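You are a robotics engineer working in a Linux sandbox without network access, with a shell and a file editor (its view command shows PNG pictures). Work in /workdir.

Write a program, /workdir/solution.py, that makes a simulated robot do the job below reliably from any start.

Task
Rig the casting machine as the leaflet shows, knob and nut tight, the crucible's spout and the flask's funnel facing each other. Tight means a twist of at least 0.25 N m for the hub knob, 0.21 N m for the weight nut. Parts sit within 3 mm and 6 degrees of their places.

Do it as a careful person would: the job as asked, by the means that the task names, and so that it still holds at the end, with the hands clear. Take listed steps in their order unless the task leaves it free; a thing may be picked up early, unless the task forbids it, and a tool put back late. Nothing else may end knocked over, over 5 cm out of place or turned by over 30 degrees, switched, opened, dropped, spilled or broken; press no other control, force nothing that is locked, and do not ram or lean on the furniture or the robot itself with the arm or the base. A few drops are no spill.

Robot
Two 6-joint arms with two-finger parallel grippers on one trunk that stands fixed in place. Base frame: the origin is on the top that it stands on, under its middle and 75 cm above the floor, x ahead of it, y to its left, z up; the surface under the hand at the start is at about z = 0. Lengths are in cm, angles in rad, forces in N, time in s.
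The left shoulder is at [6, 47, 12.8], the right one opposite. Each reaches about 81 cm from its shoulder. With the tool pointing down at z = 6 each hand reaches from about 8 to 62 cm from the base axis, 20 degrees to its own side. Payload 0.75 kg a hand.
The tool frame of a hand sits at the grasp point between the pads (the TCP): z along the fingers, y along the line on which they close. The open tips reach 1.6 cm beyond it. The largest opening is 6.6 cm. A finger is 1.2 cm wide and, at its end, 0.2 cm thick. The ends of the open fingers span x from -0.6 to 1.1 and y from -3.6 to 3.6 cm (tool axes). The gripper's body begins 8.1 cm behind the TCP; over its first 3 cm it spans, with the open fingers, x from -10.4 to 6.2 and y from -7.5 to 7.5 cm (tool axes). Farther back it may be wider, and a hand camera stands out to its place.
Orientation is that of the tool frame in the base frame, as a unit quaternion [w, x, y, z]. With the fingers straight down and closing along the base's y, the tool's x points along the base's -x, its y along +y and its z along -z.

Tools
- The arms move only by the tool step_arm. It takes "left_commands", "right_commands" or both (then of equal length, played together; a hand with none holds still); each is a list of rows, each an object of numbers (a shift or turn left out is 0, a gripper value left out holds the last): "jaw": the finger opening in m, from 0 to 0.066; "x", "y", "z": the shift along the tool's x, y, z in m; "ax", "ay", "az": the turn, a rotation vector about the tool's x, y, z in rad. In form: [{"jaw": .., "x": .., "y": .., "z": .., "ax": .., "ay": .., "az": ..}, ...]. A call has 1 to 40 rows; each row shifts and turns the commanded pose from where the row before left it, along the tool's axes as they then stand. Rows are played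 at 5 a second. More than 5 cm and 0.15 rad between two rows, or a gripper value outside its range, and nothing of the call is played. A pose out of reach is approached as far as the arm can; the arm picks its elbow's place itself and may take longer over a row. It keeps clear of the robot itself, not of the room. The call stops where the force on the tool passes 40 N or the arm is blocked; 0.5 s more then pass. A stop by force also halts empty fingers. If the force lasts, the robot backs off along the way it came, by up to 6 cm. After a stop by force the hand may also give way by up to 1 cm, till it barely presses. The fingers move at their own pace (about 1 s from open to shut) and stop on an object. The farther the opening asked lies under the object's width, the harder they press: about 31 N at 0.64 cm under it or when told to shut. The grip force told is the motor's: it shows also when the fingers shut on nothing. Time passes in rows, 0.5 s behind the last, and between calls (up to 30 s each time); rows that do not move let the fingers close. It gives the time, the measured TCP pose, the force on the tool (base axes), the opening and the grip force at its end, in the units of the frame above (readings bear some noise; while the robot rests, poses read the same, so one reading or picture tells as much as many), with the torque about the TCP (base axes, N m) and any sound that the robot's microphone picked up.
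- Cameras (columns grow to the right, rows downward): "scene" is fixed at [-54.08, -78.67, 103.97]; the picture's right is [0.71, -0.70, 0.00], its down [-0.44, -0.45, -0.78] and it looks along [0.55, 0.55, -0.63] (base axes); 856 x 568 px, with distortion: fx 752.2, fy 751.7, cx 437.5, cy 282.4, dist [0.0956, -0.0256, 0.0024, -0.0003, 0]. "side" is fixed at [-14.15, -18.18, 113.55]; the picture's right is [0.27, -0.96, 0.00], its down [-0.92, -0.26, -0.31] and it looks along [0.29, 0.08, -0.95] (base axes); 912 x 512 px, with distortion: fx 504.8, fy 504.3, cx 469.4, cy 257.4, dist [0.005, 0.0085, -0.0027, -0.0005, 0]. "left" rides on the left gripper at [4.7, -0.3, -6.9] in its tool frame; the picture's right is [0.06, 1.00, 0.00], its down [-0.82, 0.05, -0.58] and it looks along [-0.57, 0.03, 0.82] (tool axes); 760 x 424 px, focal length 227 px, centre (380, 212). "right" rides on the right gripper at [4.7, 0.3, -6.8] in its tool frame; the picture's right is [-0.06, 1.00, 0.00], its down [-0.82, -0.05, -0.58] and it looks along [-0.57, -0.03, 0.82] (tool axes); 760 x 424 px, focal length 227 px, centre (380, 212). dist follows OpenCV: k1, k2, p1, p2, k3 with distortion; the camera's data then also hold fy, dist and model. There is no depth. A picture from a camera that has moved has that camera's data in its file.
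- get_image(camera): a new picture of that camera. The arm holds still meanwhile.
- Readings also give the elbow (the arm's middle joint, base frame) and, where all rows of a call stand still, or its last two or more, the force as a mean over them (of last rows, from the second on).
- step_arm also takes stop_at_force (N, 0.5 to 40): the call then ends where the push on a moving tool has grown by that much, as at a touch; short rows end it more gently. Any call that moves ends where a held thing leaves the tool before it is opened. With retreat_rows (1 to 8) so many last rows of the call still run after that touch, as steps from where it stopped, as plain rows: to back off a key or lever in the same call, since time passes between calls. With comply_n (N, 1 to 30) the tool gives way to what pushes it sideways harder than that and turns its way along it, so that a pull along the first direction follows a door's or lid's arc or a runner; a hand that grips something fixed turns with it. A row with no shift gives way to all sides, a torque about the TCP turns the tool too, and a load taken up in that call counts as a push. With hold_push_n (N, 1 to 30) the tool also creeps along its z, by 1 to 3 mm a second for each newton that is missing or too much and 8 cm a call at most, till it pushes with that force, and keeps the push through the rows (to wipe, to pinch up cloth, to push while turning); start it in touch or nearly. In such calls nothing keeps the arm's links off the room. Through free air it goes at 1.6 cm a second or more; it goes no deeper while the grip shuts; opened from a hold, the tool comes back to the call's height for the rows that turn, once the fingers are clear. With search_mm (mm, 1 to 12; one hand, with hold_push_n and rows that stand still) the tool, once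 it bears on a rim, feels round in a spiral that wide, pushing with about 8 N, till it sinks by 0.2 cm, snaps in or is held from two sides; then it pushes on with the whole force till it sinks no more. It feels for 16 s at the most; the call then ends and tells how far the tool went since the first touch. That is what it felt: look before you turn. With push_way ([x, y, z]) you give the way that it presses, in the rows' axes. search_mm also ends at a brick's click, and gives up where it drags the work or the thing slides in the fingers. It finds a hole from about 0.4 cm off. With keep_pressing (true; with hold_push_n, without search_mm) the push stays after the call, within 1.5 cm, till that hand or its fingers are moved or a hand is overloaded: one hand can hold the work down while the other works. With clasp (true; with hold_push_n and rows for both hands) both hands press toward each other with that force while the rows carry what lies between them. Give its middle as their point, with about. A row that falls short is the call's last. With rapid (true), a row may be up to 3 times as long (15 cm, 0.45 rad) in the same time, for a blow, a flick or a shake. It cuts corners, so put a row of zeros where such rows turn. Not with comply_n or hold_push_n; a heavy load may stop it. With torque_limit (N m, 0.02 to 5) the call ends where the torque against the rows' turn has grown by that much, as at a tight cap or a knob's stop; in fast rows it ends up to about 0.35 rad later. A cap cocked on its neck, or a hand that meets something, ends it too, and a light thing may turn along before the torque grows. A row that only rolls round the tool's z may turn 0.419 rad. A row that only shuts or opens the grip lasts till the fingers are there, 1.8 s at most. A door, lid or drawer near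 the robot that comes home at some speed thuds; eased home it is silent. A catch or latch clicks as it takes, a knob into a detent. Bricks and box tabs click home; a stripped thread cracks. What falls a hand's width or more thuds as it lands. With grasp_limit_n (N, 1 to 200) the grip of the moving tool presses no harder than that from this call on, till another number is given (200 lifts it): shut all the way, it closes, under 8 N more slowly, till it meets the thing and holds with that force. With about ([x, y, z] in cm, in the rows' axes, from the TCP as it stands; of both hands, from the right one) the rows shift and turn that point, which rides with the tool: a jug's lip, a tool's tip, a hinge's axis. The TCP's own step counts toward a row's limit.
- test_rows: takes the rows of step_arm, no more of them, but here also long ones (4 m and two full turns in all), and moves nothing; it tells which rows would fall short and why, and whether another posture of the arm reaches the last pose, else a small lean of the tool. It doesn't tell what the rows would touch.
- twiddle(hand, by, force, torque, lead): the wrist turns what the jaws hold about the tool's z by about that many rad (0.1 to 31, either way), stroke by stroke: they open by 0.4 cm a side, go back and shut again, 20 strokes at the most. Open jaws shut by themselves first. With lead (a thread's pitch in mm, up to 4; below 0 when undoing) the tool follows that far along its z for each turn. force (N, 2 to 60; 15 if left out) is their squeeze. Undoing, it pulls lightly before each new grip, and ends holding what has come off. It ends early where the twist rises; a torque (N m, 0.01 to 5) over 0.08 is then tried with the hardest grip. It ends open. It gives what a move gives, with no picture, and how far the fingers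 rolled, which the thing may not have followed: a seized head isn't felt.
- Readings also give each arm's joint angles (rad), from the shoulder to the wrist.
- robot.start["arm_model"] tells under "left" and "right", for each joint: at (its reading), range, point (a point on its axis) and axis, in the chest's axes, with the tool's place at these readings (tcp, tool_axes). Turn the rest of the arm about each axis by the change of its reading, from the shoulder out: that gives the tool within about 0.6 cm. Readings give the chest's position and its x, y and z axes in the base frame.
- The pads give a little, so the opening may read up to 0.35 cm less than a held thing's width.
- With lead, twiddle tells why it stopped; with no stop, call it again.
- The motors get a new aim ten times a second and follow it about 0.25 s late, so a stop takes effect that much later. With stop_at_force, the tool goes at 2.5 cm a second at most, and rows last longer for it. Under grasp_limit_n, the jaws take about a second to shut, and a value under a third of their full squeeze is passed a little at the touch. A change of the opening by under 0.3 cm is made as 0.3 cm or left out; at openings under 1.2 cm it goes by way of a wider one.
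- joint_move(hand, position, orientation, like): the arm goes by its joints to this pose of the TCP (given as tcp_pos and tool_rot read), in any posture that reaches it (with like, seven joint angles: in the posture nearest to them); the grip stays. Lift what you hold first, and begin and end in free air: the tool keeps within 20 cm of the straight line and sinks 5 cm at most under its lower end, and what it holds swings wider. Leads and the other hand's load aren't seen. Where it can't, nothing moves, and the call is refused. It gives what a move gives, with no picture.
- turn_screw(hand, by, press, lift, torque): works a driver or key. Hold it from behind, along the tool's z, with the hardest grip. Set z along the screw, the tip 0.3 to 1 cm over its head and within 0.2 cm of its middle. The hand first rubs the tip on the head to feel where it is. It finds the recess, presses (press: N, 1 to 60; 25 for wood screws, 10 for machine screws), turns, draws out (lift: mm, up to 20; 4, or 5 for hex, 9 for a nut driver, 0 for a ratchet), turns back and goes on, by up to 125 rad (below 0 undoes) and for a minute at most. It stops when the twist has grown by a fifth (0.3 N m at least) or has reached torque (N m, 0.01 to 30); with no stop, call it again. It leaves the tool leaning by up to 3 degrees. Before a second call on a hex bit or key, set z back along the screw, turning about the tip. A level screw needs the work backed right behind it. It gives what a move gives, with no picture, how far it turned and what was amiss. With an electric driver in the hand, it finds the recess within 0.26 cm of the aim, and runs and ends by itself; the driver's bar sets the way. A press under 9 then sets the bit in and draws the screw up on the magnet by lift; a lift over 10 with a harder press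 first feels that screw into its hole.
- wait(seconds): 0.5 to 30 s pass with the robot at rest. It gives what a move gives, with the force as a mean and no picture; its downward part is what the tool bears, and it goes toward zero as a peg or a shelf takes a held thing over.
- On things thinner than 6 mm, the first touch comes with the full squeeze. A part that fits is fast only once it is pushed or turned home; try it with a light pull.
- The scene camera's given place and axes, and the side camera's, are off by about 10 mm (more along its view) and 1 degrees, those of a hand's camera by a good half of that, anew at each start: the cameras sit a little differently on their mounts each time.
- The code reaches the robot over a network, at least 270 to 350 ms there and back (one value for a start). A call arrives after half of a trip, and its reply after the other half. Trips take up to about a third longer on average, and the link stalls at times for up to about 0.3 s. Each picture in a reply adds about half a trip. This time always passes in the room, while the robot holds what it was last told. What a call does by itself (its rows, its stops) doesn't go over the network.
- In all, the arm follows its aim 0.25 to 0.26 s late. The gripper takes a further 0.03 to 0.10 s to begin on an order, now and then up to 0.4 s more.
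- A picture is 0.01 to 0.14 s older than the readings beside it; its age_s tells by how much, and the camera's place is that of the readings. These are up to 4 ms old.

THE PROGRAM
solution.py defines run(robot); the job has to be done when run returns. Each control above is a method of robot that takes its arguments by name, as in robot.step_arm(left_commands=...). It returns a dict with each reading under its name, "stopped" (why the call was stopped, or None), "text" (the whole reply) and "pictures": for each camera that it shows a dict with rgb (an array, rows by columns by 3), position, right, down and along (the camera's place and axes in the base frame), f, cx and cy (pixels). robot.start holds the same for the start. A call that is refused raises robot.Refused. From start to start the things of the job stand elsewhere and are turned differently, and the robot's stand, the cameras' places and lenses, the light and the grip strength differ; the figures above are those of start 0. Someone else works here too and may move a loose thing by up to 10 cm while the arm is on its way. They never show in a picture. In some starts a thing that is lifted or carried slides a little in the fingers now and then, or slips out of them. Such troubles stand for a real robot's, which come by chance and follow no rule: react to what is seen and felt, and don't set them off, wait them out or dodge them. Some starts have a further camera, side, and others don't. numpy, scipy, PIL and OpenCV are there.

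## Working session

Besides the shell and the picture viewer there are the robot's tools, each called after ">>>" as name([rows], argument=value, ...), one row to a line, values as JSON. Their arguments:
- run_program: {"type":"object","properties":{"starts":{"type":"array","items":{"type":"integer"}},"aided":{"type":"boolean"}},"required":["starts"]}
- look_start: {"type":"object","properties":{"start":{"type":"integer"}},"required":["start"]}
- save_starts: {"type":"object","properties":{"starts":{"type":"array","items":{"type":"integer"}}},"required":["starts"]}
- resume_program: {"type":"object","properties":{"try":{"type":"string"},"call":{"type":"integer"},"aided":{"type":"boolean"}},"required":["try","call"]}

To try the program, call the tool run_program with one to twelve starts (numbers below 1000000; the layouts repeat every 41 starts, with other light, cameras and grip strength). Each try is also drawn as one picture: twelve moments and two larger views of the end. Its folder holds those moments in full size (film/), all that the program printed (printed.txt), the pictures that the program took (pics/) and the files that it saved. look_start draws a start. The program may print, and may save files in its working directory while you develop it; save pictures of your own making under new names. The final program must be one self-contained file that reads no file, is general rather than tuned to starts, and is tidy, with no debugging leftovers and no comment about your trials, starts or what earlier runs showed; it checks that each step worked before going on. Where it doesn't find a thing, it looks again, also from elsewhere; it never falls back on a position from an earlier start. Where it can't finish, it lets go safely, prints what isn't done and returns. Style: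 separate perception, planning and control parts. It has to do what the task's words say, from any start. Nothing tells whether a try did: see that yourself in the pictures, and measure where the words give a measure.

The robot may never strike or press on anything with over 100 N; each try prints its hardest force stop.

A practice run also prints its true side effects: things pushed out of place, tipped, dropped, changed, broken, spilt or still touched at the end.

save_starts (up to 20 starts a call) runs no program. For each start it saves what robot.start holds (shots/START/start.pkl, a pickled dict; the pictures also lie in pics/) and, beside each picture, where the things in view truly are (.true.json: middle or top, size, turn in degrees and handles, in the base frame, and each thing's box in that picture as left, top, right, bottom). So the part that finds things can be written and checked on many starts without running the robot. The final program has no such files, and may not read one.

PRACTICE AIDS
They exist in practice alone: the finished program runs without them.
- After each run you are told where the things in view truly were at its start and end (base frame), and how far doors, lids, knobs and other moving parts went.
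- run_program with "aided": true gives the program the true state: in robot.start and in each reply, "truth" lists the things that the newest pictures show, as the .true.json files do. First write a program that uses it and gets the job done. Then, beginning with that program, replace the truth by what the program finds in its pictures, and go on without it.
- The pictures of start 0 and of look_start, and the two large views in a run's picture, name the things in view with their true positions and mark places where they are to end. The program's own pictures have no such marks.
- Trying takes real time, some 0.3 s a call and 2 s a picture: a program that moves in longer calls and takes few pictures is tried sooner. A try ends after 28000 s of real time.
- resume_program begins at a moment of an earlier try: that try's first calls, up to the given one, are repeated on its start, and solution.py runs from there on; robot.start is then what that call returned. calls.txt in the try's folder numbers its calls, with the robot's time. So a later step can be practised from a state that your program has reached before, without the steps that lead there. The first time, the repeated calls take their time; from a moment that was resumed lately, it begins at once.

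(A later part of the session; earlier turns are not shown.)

```bash
cd /workdir && cat src/l_plan.py
```

```text
# ======================================================================================
# Planning
# ======================================================================================

TURNS = np.arange(24) * np.pi / 12
PITCHES, ROLLS = np.radians([(pitch, roll) for roll in (0, -7, 7, -14, 14) for pitch in (0, -15, 15, -28, 28, -37, 37, -44, 44)]
                            + [(way * pitch, 0) for pitch in (60, 75, 90, 112, 134) for way in (-1, 1)]).T
FLATTEST = np.radians(44)
STEEP = abs(PITCHES) > FLATTEST + 0.1
UNFIT = 1e3
LENS = np.array([4.7, 0, -6.9, 1])


def least(costs):
    return tuple(map(int, np.unravel_index(np.argmin(costs), costs.shape)))


class Grip:
    """The ways to hold a kind of part: a table of tool poses in its frame, by lean and by turn.

    The pads meet the part at the point at, with the tips staying at the height floor or over it.
    They lie square on it at the given turns (in steps of TURNS, and opposite to them) and with no
    roll; at the turns askew, or rolled by up to roll, they hold it well enough to set it down
    elsewhere. From standoff farther back the tips are clear of it.
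    """

    def __init__(self, kind, at, floor, width, turns=range(12), askew=(), roll=0.0, standoff=2.5, squeeze=200):
        self.kind, self.at, self.width, self.standoff, self.squeeze = kind, np.array(at, float), width, standoff, squeeze
        self.opening = min(width + 1.2, 6.6)
        self.poses = np.array([[pose(self.at, turn(angle * Z)) @ grasp for angle in TURNS]
                               for grasp in map(self.grasp, PITCHES, ROLLS, itertools.repeat(self.at[2] - floor))])
        self.costs = np.add.outer(np.where(abs(ROLLS) > roll, UNFIT, 25 * abs(ROLLS)),
                                  [0 if i % 12 in turns else 7 if i % 12 in askew else UNFIT for i in range(len(TURNS))])
        usable = self.costs < UNFIT
        self.costs[usable] += UNFIT * (HAND.clearance(lifted(self.poses[usable], 50), cKDTree(kind.shape.skin + 50 * Z)) < 0.6)
        self.square = self.costs == 0

    def grasp(self, pitch, roll, depth):
        depth -= 0.53 * abs(np.sin(pitch)) + self.opening / 2 * abs(np.sin(roll))
        inset = np.clip(depth / np.cos(pitch), 0.2, 1.6)
        inset, rise = (inset, max(0.0, inset * np.cos(pitch) - depth)) if abs(pitch) < FLATTEST + 0.1 else (0.4, 0.0)
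        return pose(rise * Z, FINGERS_DOWN @ turn(roll * X) @ turn(pitch * Y)) @ pose([-PAD, 0, inset - 1.6])

    def nearest(self, hold, among=True):
        """The way of holding that is most like a hold (the part's pose in the tool's frame)."""
        return least(np.where(among, -np.einsum("...ij,ji", self.poses[..., :3, :3], hold[:3, :3]), UNFIT))

    def squared(self, hold):
        """A hold as it is once the pads have turned the part square to them and drawn it to their middle."""
        across = hold[:3, :3] @ self.poses[self.nearest(hold, self.square)][:3, 1]
        contact = apply(hold, self.at)
        return pose(contact * [1, 0, 1], turn(swing(across, Y))) @ pose(-contact) @ hold


GRIPS = {grip.kind: grip for grip in (
    Grip(BAR, (BAR_BALANCE, 0, 0.7), 0.2, 3.6, turns=[0], roll=0.13),
    Grip(WASHER, (0, 0, 0.5), 0.2, 3.0),
    Grip(KNOB, (0, 0, 1.5), 0.35, 4.0, standoff=3.0),
    Grip(WEIGHT, (0, 0, 0.8), 0.3, 4.6),
    Grip(NUT, (0, 0, 1.1), 0.25, 3.0),
    Grip(CARRIAGE, (0, 0, 0.6), 0.2, 4.8, turns=[0, 6], askew=[1, 5, 7, 11], standoff=2.8),
    Grip(CRADLE, (0, 0, 1.6), 0.6, 5.2, turns=[0], askew=[1, 11], roll=0.25, standoff=3.2),
    Grip(FLASK, (0, 0, 0), -0.6, 5.0, turns=[0], roll=0.25, standoff=4.2),
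    Grip(CRUCIBLE, (0, 0, 3.65), 2.5, 4.85, turns=[0, 1, 2, 10, 11], askew=[3, 9], roll=0.13, squeeze=15),
    Grip(ROD, (0, 0, 9.2), 8.3, 1.4, standoff=2.8))}


class Step:
    """One step of the leaflet: a part goes down to a place on its carrier, and meets it entry above that.

    twist is the torque that makes it tight, shove the way that it is pushed last, nose the angle by
    which its hole has to lead on the way down lest it lock, rock the angle by which it is rocked where
    it sticks, and slack how far off it may seem to rest.
    """

    def __init__(self, kind, carrier, place, entry, twist=0.0, shove=0.0, nose=0.0, rock=0.06, slack=0.28):
        self.kind, self.carrier, self.place, self.entry = kind, carrier, np.array(place, float), entry
        self.twist, self.shove, self.nose, self.rock, self.slack = twist, shove, nose, rock, slack
        self.period = 2 * np.pi if kind is FLASK else kind.period
        self.ways = GRIPS[kind].square & (PITCHES == 0 if twist else ~STEEP)[:, None]

    def target(self, carrier, angle=0.0):
        return carrier @ pose(self.place, turn(angle * Z))


def on_spindle(kind, z, **more):
    return Step(kind, BASE, (0, 0, z), SPINDLE_TOP - z, **more)


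def on_stud(kind, z, **more):
    return Step(kind, BAR, (STUD, 0, z), STUD_TOP - z, **more)


STEPS = [on_spindle(BAR, HUB_TOP, nose=0.008, rock=0.036, slack=0.42),
         on_spindle(WASHER, HUB_TOP + BAR_THICKNESS),
         on_spindle(KNOB, HUB_TOP + BAR_THICKNESS + 0.8, twist=0.25),
         *(on_stud(WEIGHT, BAR_THICKNESS + 1.4 * i) for i in range(WEIGHT.count)),
         on_stud(NUT, BAR_THICKNESS + 1.4 * WEIGHT.count, twist=0.21),
         Step(CARRIAGE, BAR, (CARRIAGE_AT, 0, BAR_THICKNESS), 0.8),
         Step(CRADLE, BAR, (CRADLE_AT, 0, BAR_THICKNESS), 0.8),
         Step(FLASK, BAR, (PLATE_AT - 0.03 - FLASK_END, 0, BAR_THICKNESS + 3.62), 0.5, shove=0.55),
         Step(CRUCIBLE, BAR, (CARRIAGE_AT, 0, BAR_THICKNESS + 0.9), 0.9),
         Step(ROD, BASE, (*SOCKET, 0.8), SOCKET_TOP - 0.8)]


def shortfall(gap, wanted):
    return np.maximum(wanted - gap, 0)


def grasp_costs(kins, grip, tools, obstacles, rise, wanted=True):
    """How awkward it is for each arm to hold a part at the wanted tool poses, to let go and to lift it by rise."""
    stages = tools, backed(tools, grip.standoff), lifted(tools, rise)
    leeway = np.array([np.min([kin.leeway(stage) for stage in stages], axis=0) for kin in kins])
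    costs = np.where(wanted & (leeway > 0.1) & (tools[..., 2, 2] < -0.55), shortfall(leeway, 2.0), UNFIT)
    chosen = costs.min(axis=0) < UNFIT
    if chosen.any():
        tips, body = (np.min([shape.clearance(stage[chosen], obstacles) for stage in stages], axis=0)
                      for shape in (finger_sweep(grip.width, grip.opening), HAND))
        costs[:, chosen] += 2 * shortfall(tips, 0.5) + 40 * shortfall(tips, 0.08) + 2 * shortfall(body, 1.6) + 15 * shortfall(body, 0.5)
    return costs + 2 * np.arccos(np.clip(-tools[..., 2, 2], -1, 1)) ** 2


def by_turn(costs):
    """A table of grasp costs as it would be with the part turned by each of TURNS."""
    return np.array([np.roll(costs, -k, axis=2) for k in range(len(TURNS))])


def hidden_from(cameras, spots, bodies):
    """For each of the cameras, the share of the spots that the bodies hide from it."""
    return np.mean([np.any([shape.hides(apply(inverse(where), spot), apply(inverse(where), cameras)) for shape, where in bodies], axis=0)
                    for spot in spots], axis=0)


def blindness(step, target, bodies):
    """For each way of holding, the share of a step's entry that the bodies hide from the hand's camera."""
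    hover = lifted(target, step.entry + 0.6)
    lenses = (hover @ GRIPS[step.kind].poses @ LENS)[..., :3]
    return hidden_from(lenses.reshape(-1, 3), hover[:3, 3] + lattice((0.7, 0.7, 0), 0.7), bodies).reshape(lenses.shape[:2])


def mount_costs(kins, step, target, obstacles, bodies):
    """grasp_costs at a step's place, each way of holding taking the best of the turns at which the part fits there.

    Also gives that turn.
    """
    grip = GRIPS[step.kind]
    costs = grasp_costs(kins, grip, target @ grip.poses, obstacles, step.entry + 2.0, step.ways) + (abs(np.sign(PITCHES)) + 4 * PITCHES ** 2)[:, None]
    costs += 12 * blindness(step, target, bodies)
    if step.twist:
        costs += np.array([0.3 * shortfall(kin.wrist_angles(target @ grip.poses)[1], 0) for kin in kins])
    stride = max(1, round(step.period / TURNS[1]))
    options = by_turn(costs)[::stride]
    return options.min(axis=0), TURNS[::stride][options.argmin(axis=0)]


class Move:
    """One carry: an arm takes a thing in one way (lean, turn), and mounts it at an angle or sets it down at a spot."""

    def __init__(self, cost, thing, choice, angle=None, spot=None):
        self.cost, self.thing, self.choice, self.angle, self.spot = cost, thing, choice, angle, spot
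        self.arm, self.way = choice[0], choice[1:]


def cheapest(moves):
    return min(moves, key=lambda move: move.cost)


class Planner:
    """Chooses which arm carries which part where."""

    RELAY = 4.0

    def __init__(self, scene):
        self.scene, self.setbacks, self.shunned = scene, {}, []

    @property
    def kins(self):
        return [eye.kin for eye in self.scene.eyes]

    def pending(self, kind=None):
        return [step for step in STEPS if step not in self.scene.mounted and kind in (None, step.kind)]

    def target(self, step, angle=0.0):
        bar = self.scene.mounted.get(STEPS[0])
        carrier = self.scene.base.pose if step.carrier is BASE else bar.pose if bar else self.target(STEPS[0])
        return step.target(carrier, angle)

    def future(self, until=None):
        """The bodies that will have been mounted before a step, or at the end."""
        return [(step.kind.shape, self.target(step)) for step in itertools.takewhile(lambda step: step is not until, self.pending())]

    def turn_at(self, step, where, period):
        """The turn of a part at where against a step's place, to the nearest period."""
        angle = heading((inverse(self.target(step)) @ where)[:3, 0])
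        return period * round(angle / period) if period else angle

    def place_for(self, step, thing):
        """A step's place, turned so that it looks the same and comes nearest to how a thing lies."""
        return self.target(step, self.turn_at(step, thing.pose, thing.kind.period))

    def offset(self, step, where):
        """How far a part at where lies from a step's place."""
        return difference(where, self.target(step, self.turn_at(step, where, step.period)))

    def uppermost(self):
        """The steps done on whose parts no other lies."""
        done = [step for step in STEPS if step in self.scene.mounted]
        return [step for i, step in enumerate(done)
                if all(np.linalg.norm((self.target(step) - self.target(later))[:2, 3]) > 1.5 for later in done[i + 1:])]

    def guided(self, step, where):
        """Whether a part at where has entered a step's place, and only has to go home."""
        off = self.offset(step, where)
        return (np.hypot(*off[:2]) < 0.3 + step.shove and -0.3 < off[2] < step.entry - 0.1
                and np.hypot(*off[3:5]) < 0.15 and abs(off[5]) < (0.6 if step.kind is BAR else 0.12))

    def seated(self, step, where):
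        off = self.offset(step, where)
        return np.linalg.norm(off[:3]) < step.slack and np.linalg.norm(off[3:]) < (0.09 if step.period else 0.2)

    def rise(self, thing):
        """How far a thing has to be lifted to be free."""
        return max([3.0] + [self.target(step)[2, 3] + step.entry + 1.5 - thing.pose[2, 3] for step in STEPS
                            if np.linalg.norm((self.target(step) - thing.pose)[:2, 3]) < 1.5])

    def search_points(self, kind, around):
        """Where to look for a thing, one point after the other: around a point first, if one is given, and then all over.

        What is glimpsed meanwhile is followed up at once.
        """
        def worth_a_look(point):
            return (0 < point[0] < 68 and abs(point[1]) < 55 and all(np.linalg.norm(point - other) > 2.5 for other in visited)
                    and all(np.linalg.norm(point - thing.core) > 1.5 for thing in self.scene.things))

        grid, visited = [np.array([x, y, 6.0]) for x in (16, 35, 54) for y in (-36, -12, 12, 36)], []
        if around is None:
            sweep = [*filter(worth_a_look, self.scene.leads()), *grid]
        else:
            sweep = [np.r_[around[:2], 6], *sorted(grid, key=lambda point: np.linalg.norm(point - around))]
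        for point in sweep:
            for _ in range(2):
                glimpses = [glimpse for glimpse in self.scene.glimpses[kind] if glimpse[0] > 0.27 and worth_a_look(glimpse[1])]
                if glimpses:
                    visited.append(max(glimpses, key=lambda glimpse: glimpse[0])[1])
                    yield visited[-1]
            yield point

    def note_setback(self, move):
        """Makes the ways of taking a thing that are like a failed one dearer."""
        likeness = np.outer(np.exp(-np.hypot(PITCHES - PITCHES[move.way[0]], ROLLS - ROLLS[move.way[0]]) / 0.3),
                            np.exp(-abs(wrap(TURNS - TURNS[move.way[1]])) / 0.5))
        self.setbacks.setdefault(move.thing.kind, np.zeros((len(self.kins), *likeness.shape)))[move.arm] += 3 * likeness

    def pick_costs(self, thing, gone=(), more=()):
        """grasp_costs where a thing lies, with some other things gone and more bodies there."""
        grip, gone = GRIPS[thing.kind], [thing, *gone]
        costs = grasp_costs(self.kins, grip, thing.pose @ grip.poses, self.scene.obstacles(gone, more), self.rise(thing), grip.costs < UNFIT)
        over = [apply(other.pose, other.shape.skin) for other in self.scene.loose() if other not in gone]
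        over += [apply(where, shape.skin) for shape, where in more] + [[-9 * Z]]
        lift = thing.shape.clearance(np.array([lifted(thing.pose, by) for by in (1, 2, 3)]), cKDTree(np.vstack(over))).min()
        return costs + grip.costs + self.setbacks.get(thing.kind, 0) + 15 * (lift < -0.25)

    def mount_costs(self, step, thing):
        """mount_costs for a thing as they will be when its step comes."""
        future = self.future(step)
        earlier = [other for other in self.scene.loose() if other is thing or self.order(other) < STEPS.index(step)]
        return mount_costs(self.kins, step, self.target(step), self.scene.obstacles(earlier, future), self.scene.bodies(earlier) + future)

    def order(self, thing):
        """The number of the last step that may take a thing."""
        return max(i for i, step in enumerate(STEPS) if step.kind is thing.kind)

    def choose(self, step):
        """The next carry on the way to a step."""
        moves = []
        for thing in self.scene.loose(step.kind):
            picks, (mounts, angles) = self.pick_costs(thing), self.mount_costs(step, thing)
            if self.guided(step, thing.pose):
                angle = self.turn_at(step, thing.pose, step.period)
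                choice = least(picks + (mounts if step.kind is BAR else UNFIT * ~step.ways))
                return Move(picks[choice], thing, choice, angle=angle)
            choice = least(picks + mounts)
            moves.append(Move((picks + mounts)[choice], thing, choice, angle=angles[choice]))
            if moves[-1].cost > picks.min() + mounts.min() + self.RELAY:
                moves.append(self.relay(thing, picks, mounts))
        return step is STEPS[0] and self.rescue() or self.unblocked(cheapest(moves))

    def rescue(self):
        """A carry that takes a part from where the rigged machine would stand in the hand's way, if there is one."""
        for thing in self.scene.loose():
            earlier = [other for other in self.scene.loose() if self.order(other) < self.order(thing)]
            then = self.pick_costs(thing, earlier, self.future(STEPS[self.order(thing)])).min()
            if then > self.RELAY and then > self.pick_costs(thing, earlier).min() + self.RELAY:
                move = self.unblocked(self.aside(thing))
                D("  rescue", thing.kind.name, "%.1f %.1f" % (then, move.cost), move.thing.kind.name)
                if move.cost < then:
                    return move
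        return None

    def unblocked(self, move, depth=2):
        """A move, or one that first takes away a part that hinders it."""
        thing, moves = move.thing, [move]
        near = [other for other in self.scene.loose() if other is not thing
                and np.linalg.norm(other.middle - thing.middle) < other.shape.ball[1] + thing.shape.ball[1] + 8]
        if depth and move.cost > self.RELAY and near:
            hindered, free = self.pick_costs(thing).min(), self.pick_costs(thing, near).min()
            for other in near if hindered > free + self.RELAY else ():
                gain = max(hindered - self.pick_costs(thing, [other]).min(),
                           0.5 * (self.pick_costs(thing, set(near) - {other}).min() - free))
                if gain > self.RELAY:
                    moves.append(self.unblocked(self.aside(other), depth - 1))
                    moves[-1].cost += move.cost - gain
        return cheapest(moves)

    def aside(self, thing, picks=None):
        """The best carry of a thing to a free spot, from where it can be mounted later."""
        mounts = self.mount_costs(self.pending(thing.kind)[0], thing)[0]
        return self.relay(thing, self.pick_costs(thing) if picks is None else picks, mounts - mounts.min())

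    def resting_place(self, arm, thing, hold):
        """A free spot for what an arm holds."""
        picks = np.full((len(self.kins), *GRIPS[thing.kind].costs.shape), UNFIT)
        picks[arm][GRIPS[thing.kind].nearest(hold)] = 0
        return self.aside(thing, picks).spot

    def spots(self, thing, obstacles, arms):
        """Free spots on the table for a thing, within reach of the given arms; the handiest first."""
        top = cv2.erode(self.scene.top.astype(np.uint8), np.ones((25, 25))) > 0
        spots = np.pad(Plan.SPOTS[::5, ::5][top[::5, ::5]], ((0, 0), (0, 1)))
        room = cKDTree(obstacles.data[:, :2]).query(spots[:, :2])[0] - thing.kind.patch[1] / 2
        tools = np.array([[tool_pose(spot + 5 * Z, heading(spot - kin.shoulder)) for spot in spots] for kin in self.kins])
        leeway = np.min([self.kins[arm].leeway(tools[arm]) for arm in arms], axis=0)
        costs = (shortfall(room, 7) + 10 * shortfall(room, 2.5) + 2 * shortfall(leeway, 4) + 0.3 * shortfall(spots[:, 0], 18)
                 + 0.02 * np.linalg.norm(spots - thing.core, axis=1)
                 + sum(shortfall(np.linalg.norm(spots - spot, axis=1), 12) for spot in self.shunned))
        for _ in range(6):
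            yield spots[np.argmin(costs)]
            costs[np.linalg.norm(spots - spots[np.argmin(costs)], axis=1) < 5] = np.inf

    def relay(self, thing, picks, onward):
        """The best carry to a free spot, given the costs of the picks here and of what follows a pick there."""
        grip, obstacles, moves = GRIPS[thing.kind], self.scene.obstacles([thing], self.future()), []
        level = pose(-grip.at * [1, 1, 0] - thing.shape.lowest(np.eye(3)) * Z)
        leans = np.any(picks < picks.min() + 3, axis=(0, 2)) | np.any(onward < onward.min() + 3, axis=(0, 2))
        for spot in self.spots(thing, obstacles, {least(picks)[0], least(onward)[0]}):
            places = np.array([pose(spot, turn(angle * Z)) @ level for angle in TURNS])
            there = by_turn(grasp_costs(self.kins, grip, places[0] @ grip.poses, obstacles, 3.0, leans[:, None]))
            room = thing.shape.clearance(lifted(places, 1.5), obstacles)
            first, second = picks + there, (there + onward).min(axis=(1, 2, 3)) + 20 * shortfall(room, 1.4)
            k = np.argmin(first.min(axis=(1, 2, 3)) + second)
            moves.append(Move(first[k].min() + second[k] + self.RELAY, thing, least(first[k]), spot=places[k]))
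        return cheapest(moves + list(self.rightings(thing, picks, obstacles)))

    def rightings(self, thing, picks, obstacles):
        """Carries that stand a toppled thing on a free spot: near enough upright to fall so, or else on its side."""
        grip = GRIPS[thing.kind]
        for lean in np.flatnonzero(STEEP & (picks.min(axis=(0, 2)) < UNFIT)):
            (arm, way), pitch = least(picks[:, lean]), PITCHES[lean]
            left = abs(pitch) - FLATTEST if abs(pitch) < 1.4 else np.pi / 2
            rotation = turn(np.sign(pitch) * -left * Y) @ turn(-TURNS[way] * Z)
            level = pose(-rotation @ grip.at * [1, 1, 0] - thing.shape.lowest(rotation) * Z, rotation)
            spot = next(self.spots(thing, obstacles, [arm]))
            places = np.array([pose(spot, turn(angle * Z)) @ level for angle in TURNS])
            there = grasp_costs(self.kins, grip, places @ grip.poses[lean, way], obstacles, 3.0)[arm]
            yield Move(picks[arm, lean, way] + there.min() + self.RELAY * (2 + 2 * left), thing, (arm, lean, way), spot=places[there.argmin()])


def viewpoints(eye, point, obstacles, bodies, toward=None):
    """Tool poses from which the hand camera sees a point from nearby and past the bodies, the best first.

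    With toward they see either end of a flask that lies that way, at a slant.
    """
    ahead = (7, 10) if toward is not None else (-1, 4)
    tools = np.array([tool_pose(point + turn(yaw * Z) @ [-by, side, up], yaw) for yaw in TURNS for by in ahead
                      for side in (-8, 0, 8) for up in (7, 11, 16)])
    tools = tools[eye.kin.leeway(tools) > 0.5]
    if not len(tools):
        return []
    room = np.min([shape.clearance(tools, obstacles) for shape in (HAND, finger_sweep(0.0, 7.0))], axis=0)
    cameras = (tools @ eye.mount)[:, :3, 3]
    seen = np.einsum("ni,nij->nj", unit(point - cameras), tools[:, :3, :3])
    behind = (np.arctan2(-seen[:, 0], seen[:, 2]) > 0.4) & (abs(seen[:, 1]) > 0.1)
    costs = 0.1 * np.linalg.norm(cameras - point, axis=1)
    if toward is None:
        costs += 2 * hidden_from(cameras, [point], bodies)
    else:
        slant = unit(cameras - point) @ toward
        ends = [hidden_from(cameras, point + way * FLASK_END * toward + [-1.2 * Z, Z], bodies) for way in (1, -1)]
        costs += 8 * shortfall(abs(slant), 0.65) + 3 * np.where(slant > 0, *ends)
    return [tools[i] for i in np.argsort(costs) if room[i] > 2.5 and not behind[i]]


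def pulled_in(kin, tool, safe):
    """A pose near tool that the arm reaches about as well as the pose safe.

    It is drawn toward or pushed away from the shoulder for that, and if need be toward safe.
    """
    margin = min(0.5, kin.leeway(safe))
    for share in (0, 0.3, 0.6):
        near = shifted(tool, share * (safe - tool)[:3, 3])
        out = kin.wrist(near) - kin.shoulder
        fence = min(kin.fences, key=lambda normal: out @ normal)
        near = shifted(near, shortfall(out @ fence, margin + 0.1) * fence)
        out = unit((out - fence * (out @ fence) * (out @ fence < 3)) * [1, 1, 0])
        options = np.array([shifted(near, by * out) for by in sorted(np.arange(-25, 15, 0.5), key=abs)])
        options = options[kin.leeway(options) >= margin]
        if len(options):
            return options[0]
    return safe


def detours(kin, start, goal):
    """Lists of poses to pass on the way from start to goal, with the height that they keep; the shortest first.

    The wider ones pass a stop at a radius from the shoulder, after one share of the way and another share of the turn.
    """
    yield [], 0
    plain = itertools.product((0, 5, 10), (12, 16, 20, 24, 28), (None, 40, 30), [0.5], [0.5])
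    for back, height, radius, gone, turned in [*plain, *itertools.product([0], (16, 24), (42, 32), (0, 0.5, 1), (0, 0.5, 1))]:
        first = pulled_in(kin, backed(start, back), start)
        stops = [pulled_in(kin, lifted(end, max(height - end[2, 3], 0)), end) for end in (first, goal)]
        if radius:
            line = [stops[0], *kin.path(*stops, 3.0, 0.1)]
            middle = pose(line[round(gone * (len(line) - 1))][:3, 3], line[round(turned * (len(line) - 1))][:3, :3])
            out = (kin.wrist(middle) - kin.shoulder) * [1, 1, 0]
            stops.insert(1, shifted(middle, radius * unit(out) - out))
        yield [first, *stops], height


def route(kin, start, goal, obstacles, gap, load=None):
    """The best of some ways between two poses that keep the hand and its load (shape, pose) clear; None if all would touch."""
    bodies = [(HAND, np.eye(4)), (finger_sweep(0.0, float(np.ceil(gap))), np.eye(4))] + ([load] if load else [])

    def room(poses):
        return np.min([shape.clearance(poses @ local, obstacles) for shape, local in bodies], axis=0)

    wanted = min(2.5, *(room(np.array([start, goal])) - 0.05))
    best, best_cost = None, np.inf
    for stops, height in detours(kin, start, goal):
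        toll = 0.02 * height * bool(load)
        if toll > best_cost - 0.1:
            continue
        legs = zip([start] + stops, stops + [goal])
        poses = np.array([t for a, b in legs if np.abs(a - b).max() > 1e-3 for t in kin.path(a, b, 2.5, 0.105)] or [goal])
        strain = shortfall(kin.leeway(poses), min(0, kin.leeway(start))).max()
        if strain < 0.4:
            ends = np.min([np.linalg.norm(poses[:, :3, 3] - end[:3, 3], axis=1) for end in (start, goal)], axis=0)
            gaps = room(poses)
            cost = shortfall(gaps, np.minimum(wanted + 0.25 * ends, 2.5)).max() + 5 * strain + toll
            if cost < best_cost - 0.1 and gaps.min() > min(wanted - 0.3, 0.3):
                best, best_cost = poses, cost
    D("route %.2f" % best_cost, None if best is None else len(best), goal[:3, 3])
    return best
```

```bash
cd /workdir && cat src/p_arm.py src/q_hand.py
```

```text
# ======================================================================================
# Control
# ======================================================================================

class Trouble(Exception):
    """Something did not go as planned."""


class Arm:
    """Moves one arm, making up for the sag and the friction of its soft joints.

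    Each joint trails its motor's aim by an amount that depends on the way it last moved, so
    the aim is led by that amount.
    """

    OPEN, PLAY, RUN_UP = 6.6, 0.001, 0.007

    def __init__(self, robot, side):
        self.robot, self.side = robot, side
        self.model = Kinematics(robot.start, side)
        self.read(robot.start)
        self.ways = np.zeros(6)
        self.aim = self.q + self.lead(self.q)
        picture = robot.start["pictures"][side]
        axes = Rotation.from_matrix(np.column_stack([picture[key] for key in ("right", "down", "along")])).as_matrix()
        self.eye = Eye(self.model, inverse(self.model.forward(self.q)[0]) @ pose(picture["position"], axes))

    @property
    def kin(self):
        return self.eye.kin

    @property
    def tool(self):
        return self.kin.forward(self.q)[0]

    @property
    def roll(self):
        """How far the wrist is rolled; it falls as the tool turns clockwise."""
        return self.model.wrist_angles(self.model.forward(self.q)[0])[1]

    def picture(self):
        return self.robot.get_image(camera=self.side)["pictures"][self.side]

    def read(self, reply):
        """Notes the readings; the joints read coarsely, so the tool's position serves to refine them."""
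        self.reply = reply
        q = np.array(reply[self.side + "_joint angles"])[Kinematics.JOINTS]
        tool, slopes = self.model.forward(q)
        slopes, rest = slopes[:3], reply[self.side + "_tcp_pos"] - tool[:3, 3]
        self.q = q + slopes.T @ np.linalg.solve(slopes @ slopes.T + 80 * np.eye(3), rest)
        self.gap = reply[self.side + "_finger_gap"]
        self.force = np.array(reply.get(self.side + "_mean force", reply[self.side + "_contact_force"]))

    def lead(self, q, ways=None):
        """How far each motor's aim leads its joint, if that last turned a way (1 or -1)."""
        load = np.clip(q[1] + 0.15, -0.3, 0.6)
        sag = np.array([0, -13 - 11 * load, -7, 0, -3, 0])
        return 1e-3 * (sag + (self.ways if ways is None else ways) * np.array([4.5, 7 + 8 * load, 7, 2.2, 2.0, 6.0]))

    def joints_along(self, poses):
        if self.kin.leeway(np.array(poses)).min() < min(0, self.kin.leeway(self.tool)) - 0.5:
            raise Trouble("the %s arm does not reach that far" % self.side)
        return list(itertools.accumulate(poses, lambda q, t: self.kin.solve(t, q), initial=self.q))[1:]

    def aims_for(self, postures):
        """The aims that lead the joints through the postures; notes the way that each joint last turns in them."""
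        mark = self.aim - self.lead(self.q)
        for q in postures:
            self.ways = np.where((abs(q - mark) > self.PLAY) & ((q - mark) * self.ways <= 0), np.sign(q - mark), self.ways)
            mark = np.where((q - mark) * self.ways > 0, q, mark)
            yield q + self.lead(q)

    @staticmethod
    def rows(step):
        """A step in the tool's frame as rows that are short enough."""
        shift, rotvec = step[:3, 3], rotvec_of(step)
        count = int(max(np.linalg.norm(shift) / 4.8, np.linalg.norm(rotvec) / 0.148)) + 1
        return [dict(zip(("x", "y", "z", "ax", "ay", "az"),
                         map(float, np.r_[turn(-rotvec * i / count) @ shift / 100, rotvec] / count)))
                for i in range(count)]

    def send(self, aims, gap=None, rest=4, **options):
        """Gives the motors their aims one after the other; tells why that ended early, if it did."""
        aims = [self.aim, *aims]
        poses = [self.model.forward(aim)[0] for aim in aims]
        rows = [row for a, b in zip(poses, poses[1:]) for row in self.rows(inverse(a) @ b)] or [{}]
        if gap is not None:
            rows[0]["jaw"] = float(min(gap, self.OPEN)) / 100
        rows = [row or {"x": 0.0} for row in rows + [{}] * rest]
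        for first in range(0, len(rows), 40):
            try:
                self.read(self.robot.step_arm(**{self.side + "_commands": rows[first:first + 40]}, **options))
            except self.robot.Refused as refusal:
                return str(refusal)
            if self.reply["stopped"] or "out of reach" in self.reply["text"]:
                self.aim, self.ways = self.q, np.zeros(6)
                return self.reply["stopped"] or "out of reach"
        self.aim = aims[-1]
        return ""

    def follow(self, postures, gap=None, rest=4, touching=False):
        """Leads the joints through the postures; if they end in free air, that tells where the motors aim."""
        stop = self.send(list(self.aims_for(postures)), gap, rest)
        if stop:
            raise Trouble("the %s arm was held up (%s)" % (self.side, stop))
        if not touching:
            self.aim = self.q + self.lead(self.q)

    def trim(self):
        """In free air, no aim lies farther from its joint than friction explains."""
        self.aim = np.clip(self.aim, *(self.q + self.lead(self.q, way) for way in (-1.4, 1.4)))

    def relax(self):
        """Aims the motors at where the joints are, so that the tool pushes no more."""
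        self.ways = np.zeros(6)
        self.send([self.q + self.lead(self.q)], rest=2)

    def move(self, goal, step=3.0, **options):
        """Moves the tool along a straight line, at step cm a row."""
        self.follow(self.joints_along(self.kin.path(self.tool, goal, step, 0.105)), **options)

    def retreat(self, way, by, step):
        """Moves the tool a way by a distance, or as far as the arm's reach allows."""
        for distance in np.arange(by, 0, -0.5):
            goal = shifted(self.tool, distance * way)
            if self.kin.leeway(goal) > min(0, self.kin.leeway(self.tool)):
                return self.move(goal, step)

    def approach(self, goal, start, **options):
        """Comes to goal slowly by way of start, so that each joint arrives from the same side every time."""
        first = self.joints_along(self.kin.path(self.tool, start, 1.5, 0.105))
        last = self.kin.solve(goal, first[-1])
        swept = last - first[-1]
        ways = np.where(swept < -self.PLAY / 2, -1, 1)
        extra = ways * shortfall(ways * swept, self.RUN_UP)
        count = int(np.linalg.norm(goal[:3, 3] - start[:3, 3]) / 0.8) + 3
        shares = 1 - np.linspace(1, 0, count + 1) ** 1.5
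        line = self.joints_along([nudged(start, s * difference(goal, start)) for s in shares])
        self.follow(first[:-1] + [line[0] - extra] + [q - (1 - s) * extra for q, s in zip(line, shares)], **options)

    def push(self, aims, rest=2):
        """Sends aims as they are."""
        stop = self.send(aims, rest=rest)
        if stop:
            raise Trouble("the %s arm was held up (%s)" % (self.side, stop))

    def shake(self):
        """Swings the tool a little to and fro in several directions, by the wrist alone."""
        roll, nod = 0.012 * np.eye(6)[3] / np.sin(self.kin.wrist_angles(self.tool)[0]), 0.012 * np.eye(6)[4]
        self.push([self.aim + share * way for way in (nod, roll, 0.7 * (nod + roll), 0.7 * (nod - roll))
                   for share in (0.5, 1, 0.5, 0, -0.5, -1, -0.5, 0)])

    def dipped(self, q, depth):
        """The posture in which the shoulder alone has lowered the tool by depth."""
        return q - np.eye(6)[1] * depth / self.kin.forward(q)[1][2, 1]


class Hand(Arm):
    """What one arm does with the parts.

    load is the thing that it holds, hold that thing's pose in the tool's frame, and aloft tells that nothing else bears it.
    """

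    SWEEP = 2.65

    def __init__(self, robot, side):
        super().__init__(robot, side)
        self.scene, self.load, self.hold, self.hold_known, self.aloft = None, None, None, False, False
        self.sign, self.parked = (1 if side == "left" else -1), False

    def look(self):
        """Takes a shot, and finds in it how the load lies in the fingers."""
        shot = Shot(self.picture(), self.eye, self.q, round(self.gap, 1))
        if self.load:
            self.check_grip()
            holds = [self.hold] if self.hold_known else [self.hold, GRIPS[self.load.kind].squared(self.hold)]
            fit = fit_held(self.scene, self.load, shot, holds, self.hold_known)
            if fit.support < 0.35:
                raise Trouble("the %s does not show in the fingers" % self.load.kind.name)
            self.hold, self.hold_known, self.load.pose = fit.pose, True, shot.tool @ fit.pose
            shot.blockers.append((self.load.shape, inverse(self.eye.mount) @ self.hold))
        self.scene.watch(shot)
        return shot

    def check_grip(self):
        if not -0.9 < self.gap - GRIPS[self.load.kind].width < 0.55:
            raise Trouble("the fingers do not hold the %s squarely" % self.load.kind.name)

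    def grip(self, squeeze=200):
        self.send([], 0.0, 2, grasp_limit_n=squeeze)

    def open(self, gap):
        self.send([], gap, 2)

    def travel(self, goal, gap=None):
        """Goes to a pose by a way that keeps clear of everything known."""
        load = (self.load.shape, self.hold) if self.load else None
        poses = route(self.kin, self.tool, goal, self.scene.obstacles([self.load]), max(self.gap, gap or 0), load)
        if poses is None:
            raise Trouble("the %s arm has no free way" % self.side)
        self.parked = False
        self.follow(self.joints_along(poses), gap)

    def park(self):
        if not self.parked:
            self.travel(tool_pose([28, 45 * self.sign, 30], 0), self.OPEN)
            self.parked = True

    def withdraw(self, by):
        self.retreat(-self.tool[:3, 2], by, 1.2)

    def pick(self, thing, way, rise):
        """Looks at a thing twice on the way down to it, takes it and lifts it; tells whether it was there."""
        grip = GRIPS[thing.kind]

        def grasp(back=0.0):
            return backed(thing.pose @ grip.poses[way], back)

        self.travel(pulled_in(self.kin, grasp(grip.standoff + 5), grasp(grip.standoff)), grip.opening)
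        if not fit_loose(self.scene, thing, self.look(), 0.8):
            return False
        self.approach(grasp(grip.standoff), grasp(grip.standoff + 1))
        if not fit_loose(self.scene, thing, self.look(), 0.3):
            return False
        self.approach(grasp(), grasp(grip.standoff))
        D("at grasp", mmdeg(difference(self.tool, grasp())), state(self))
        if (inverse(self.tool) @ grasp())[2, 3] > 0.55:
            raise Trouble("the fingers do not get down to the %s" % thing.kind.name)
        self.load, self.hold, self.hold_known = thing, inverse(self.tool) @ thing.pose, False
        self.hold[1, 3] -= apply(self.hold, grip.at)[1]
        self.grip(grip.squeeze)
        D("closed", state(self))
        self.check_grip()
        if rise:
            self.lift(rise)
        self.look()
        return True

    def lift(self, by):
        self.aloft = True
        self.retreat(Z, by, 0.7)

    def carry(self, where):
        """The tool's pose that has the load at where."""
        return where @ inverse(self.hold)

    def press(self, start, way, farthest, force=3.5, least=-np.inf):
        """Goes a way from a pose, in short stages, until it meets a force; short of least, it takes a much larger one."""
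        free = self.force @ way
        for stage in np.array_split(np.arange(0.1, farthest + 0.1, 0.1), max(1, round(farthest / 0.35))):
            self.follow(self.joints_along([shifted(start, gone * way) for gone in stage]), rest=3, touching=True)
            behind = stage[-1] - (self.tool[:3, 3] - start[:3, 3]) @ way
            D("  press %.2f behind %.2f" % (stage[-1], behind), mmdeg(difference(self.tool, start)), state(self))
            if behind > 0.9 or 0.15 < behind < stage[-1] - least and free - self.force @ way > force:
                return

    def steer(self, goal, force, guided=False):
        """Lowers the load to a point by the shoulder, in steps so small that no joint trembles; tells whether it met a force.

        Unless something guides the load, the wrist keeps it over that point.
        """
        free, slack = self.force[2], (self.tool @ self.hold)[2, 3] - goal[2] + 0.8
        for count in range(60):
            tool, jacobian = self.kin.forward(self.q)
            lever = tool[:3, :3] @ self.hold[:3, 3]
            miss = (goal - tool[:3, 3] - lever) * [not guided, not guided, 1]
            D("  steer", np.round(10 * miss, 1), state(self))
            if miss[2] > -0.02 or self.force[2] - free > force or slack < 0:
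                break
            if miss[2] < -0.55:
                self.trim()
            down = 0.1 * (np.linalg.norm(miss[:2]) < 0.04 + 0.001 * count or miss[2] > -0.3)
            change, slack = np.zeros(6), slack - down
            change[[1, 3, 4]] = np.linalg.solve((carried(lever) @ jacobian)[:3, [1, 3, 4]],
                                                np.r_[np.clip(0.6 * miss[:2], -0.08, 0.08), -down])
            self.push([self.aim + change / 2, self.aim + change])
        return miss[2] <= -0.02

    def let_go(self):
        grip, self.load.pose, self.load, self.aloft = GRIPS[self.load.kind], self.tool @ self.hold, None, False
        self.relax()
        self.open(max(grip.opening, self.gap + 0.8))
        self.withdraw(grip.standoff + 1.5)

    def abandon(self):
        """Lowers the load onto whatever is under it, and lets go."""
        with contextlib.suppress(Trouble):
            self.press(self.tool, -Z, self.tool[2, 3])
        with contextlib.suppress(Trouble):
            self.let_go()

    def set_down(self, where):
        """Stands the load on the table."""
        self.travel(self.carry(lifted(where, 2.0)))
        with contextlib.suppress(Trouble):
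            self.look()
        self.approach(self.carry(lifted(where, 0.8)), self.carry(lifted(where, 1.6)))
        self.press(self.tool, -Z, self.tool[2, 3] - self.carry(where)[2, 3] + 0.7, force=3.0)
        self.let_go()

    def sight(self, shaky=False):
        """Takes a shot and finds the machine in it."""
        shot = self.look()
        if not fit_machine(self.scene, shot, shaky):
            raise Trouble("the machine does not show")
        return shot

    def enter(self, step, target):
        """Brings the load over its place by eye, and lowers it until it is guided; target() gives that place."""
        def over(height):
            return lifted(target() @ pose(-step.shove * X), step.entry + height)

        for height in (1.2, 0.65, 0.65, 0.65):
            goal = self.carry(over(height))
            self.approach(goal, self.kin.forward(self.dipped(self.kin.solve(goal, self.q), -0.7))[0])
            self.sight()
            miss = difference(over(0.6), self.load.pose) * [1, 1, 1, 1, 1, step.period > 0]
            D("hover", mmdeg(miss), state(self))
            if np.all(abs(miss) < [0.25, 0.25, 0.35, 0.015, 0.015, 0.015]):
                break
        if self.steer(over(-0.4)[:3, 3], 2.5):
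            D("touched", mmdeg(difference(self.tool @ self.hold, over(0))), state(self))
            self.shake()
            self.steer(over(-0.4)[:3, 3], 1.5, guided=True)
        self.sight()
        D("entered", mmdeg(difference(self.load.pose, over(0))), state(self))
        return self.load.pose[2, 3] < over(-0.15)[2, 3] and angle_between(self.load.pose[:3, 2], target()[:3, 2]) < 0.1

    def wobble(self, place, lean, way):
        """Rocks the load round its axis while bearing down on it ever more, until it sinks."""
        free, depth = self.force[2], 0.0
        for phases in np.split(np.arange(1, 97) * np.pi / 12, 12):
            depths = depth + np.linspace(0, 0.08, 9)[1:] * (self.force[2] - free < 4.5)
            poses = [self.carry(nudged(place, np.r_[0, 0, -down, lean * min(phase, 1) * np.array([np.cos(phase), way * np.sin(phase)]), 0]))
                     for phase, down in zip(phases, depths)]
            self.follow(self.joints_along(poses), rest=1, touching=True)
            depth = depths[-1]
            D("  wobble %.2f" % depth, mmdeg(difference(self.tool @ self.hold, place)), state(self))
            if place[2, 3] - (self.tool @ self.hold)[2, 3] > 0.25:
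                return

    def seat(self, step, target):
        """Slides the load down to its place, rocking it where it sticks; a threaded one goes as far as its thread."""
        def upright():
            place = target() @ pose(-step.shove * X, turn(-step.nose * Y))
            return pose([*place[:2, 3], self.load.pose[2, 3]], place[:3, :3])

        if np.linalg.norm(difference(self.load.pose, upright())[3:]) > 0.05:
            self.move(self.carry(upright()), touching=True)
        for attempt in range(5):
            if attempt:
                self.wobble(upright(), step.rock * (0.9 + 0.1 * attempt), (-1) ** attempt)
                self.sight()
            self.press(self.carry(upright()), -Z, self.load.pose[2, 3] - target()[2, 3] + 0.7)
            self.sight()
            D("lowered", mmdeg(difference(self.load.pose, target())), state(self))
            if self.load.pose[2, 3] - target()[2, 3] < (step.entry - 0.25 if step.twist else 0.25):
                return
        raise Trouble("the %s sticks on its way down" % step.kind.name)

    def shove(self, target):
        """Slides the load along its place's x axis until it is home."""
        for attempt in range(3):
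            way = target()[:3, 0]
            left = max((target() - self.load.pose)[:3, 3] @ way, 0)
            D("shove", mmdeg(difference(self.load.pose, target())), state(self))
            if attempt and left < 0.15:
                return
            self.relax()
            self.press(self.tool, way, left + 0.7, force=5.0, least=left - 0.15)
            self.sight()

    def mount(self, step, target):
        """Brings the load to its place, or on down if it has entered already, and lets go of it there."""
        if self.aloft:
            over = self.carry(lifted(target() @ pose(-3 * step.shove * X), step.entry + 2.0))
            self.travel(pulled_in(self.kin, lifted(over, 1.0), over))
        self.sight()
        for _ in range(5):
            if not self.aloft or self.enter(step, target):
                break
            self.lift(target()[2, 3] + step.entry + 1.5 - self.load.pose[2, 3])
            self.sight()
        else:
            raise Trouble("the %s does not go onto its place" % step.kind.name)
        self.aloft = False
        self.seat(step, target)
        if step.shove:
            self.shove(target)
        if step.twist:
            self.screw(step, target)
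        self.let_go()

    def rolling(self, axis, angle, pace, sink=0.0):
        """The postures in which the tool turns clockwise about a body's z axis, pace a row, and sinks along it."""
        shares = np.linspace(0, 1, int(abs(angle) / pace) + 2)[1:]
        return self.joints_along([axis @ pose(-s * sink * Z, turn(-s * angle * Z)) @ inverse(axis) @ self.tool for s in shares])

    def regrip(self, step, target, roll):
        """Lets go of a threaded part, rolls the wrist back to an angle, and takes the part anew by eye."""
        part, grip, self.load = self.load, GRIPS[step.kind], None

        def grasp():
            place = lifted(target(), max(part.pose[2, 3] - target()[2, 3], 0.0)) @ grip.poses[0, 0]
            return target() @ pose(rotation=turn(heading(self.tool[:3, 0]) * Z - heading(place[:3, 0]) * Z)) @ inverse(target()) @ place

        self.open(grip.opening + 0.3)
        self.move(backed(grasp(), 0.3), step=0.5, rest=3)
        self.follow(self.rolling(target(), self.roll - roll, 0.12))
        shot = self.sight(shaky=True)
        if not fit_mounted(self.scene, part, [shot], lifted(target(), part.pose[2, 3] - target()[2, 3])):
            raise Trouble("the %s does not show on its thread" % step.kind.name)
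        self.approach(grasp(), backed(grasp(), 0.6))
        D("regrip height %.2f" % (part.pose[2, 3] - target()[2, 3]), mmdeg(difference(self.tool, grasp())))
        self.load, self.hold = part, inverse(self.tool) @ part.pose
        self.grip()
        self.check_grip()

    def twist(self, target, angle, pace, torque):
        """Turns a threaded part on by an angle; tells whether its torque grew by so much on the way."""
        postures = self.rolling(target(), angle, pace, THREAD * angle)
        stop = self.send(list(self.aims_for(postures)), rest=0, torque_limit=torque)
        D("twist", state(self), stop, mmdeg(difference(self.tool, self.kin.forward(postures[-1])[0])))
        if stop and "torque" not in stop:
            raise Trouble("the %s arm was held up (%s)" % (self.side, stop))
        return bool(stop)

    def screw(self, step, target):
        """Runs a threaded part down its thread stroke by stroke, and tightens it."""
        for _ in range(20):
            roll = self.roll
            met = self.twist(target, roll + self.SWEEP, 0.12, 0.12)
            self.load.pose = lifted(self.load.pose, -THREAD * (roll - self.roll))
            seated = met and self.load.pose[2, 3] - target()[2, 3] < 0.2
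            self.regrip(step, target, np.clip(self.roll + 0.5, -1, 2.0) if seated else self.SWEEP)
            if seated:
                break
        else:
            raise Trouble("the %s does not run down its thread" % step.kind.name)
        for margin in (0.1, 0.1, 0.07, 0.05, 0.03, 0.03):
            if self.twist(target, 0.6, 0.03, step.twist + margin):
                return
            self.regrip(step, target, np.clip(self.roll + 0.5, -1, 2.0))
        raise Trouble("the %s does not get tight" % step.kind.name)
```

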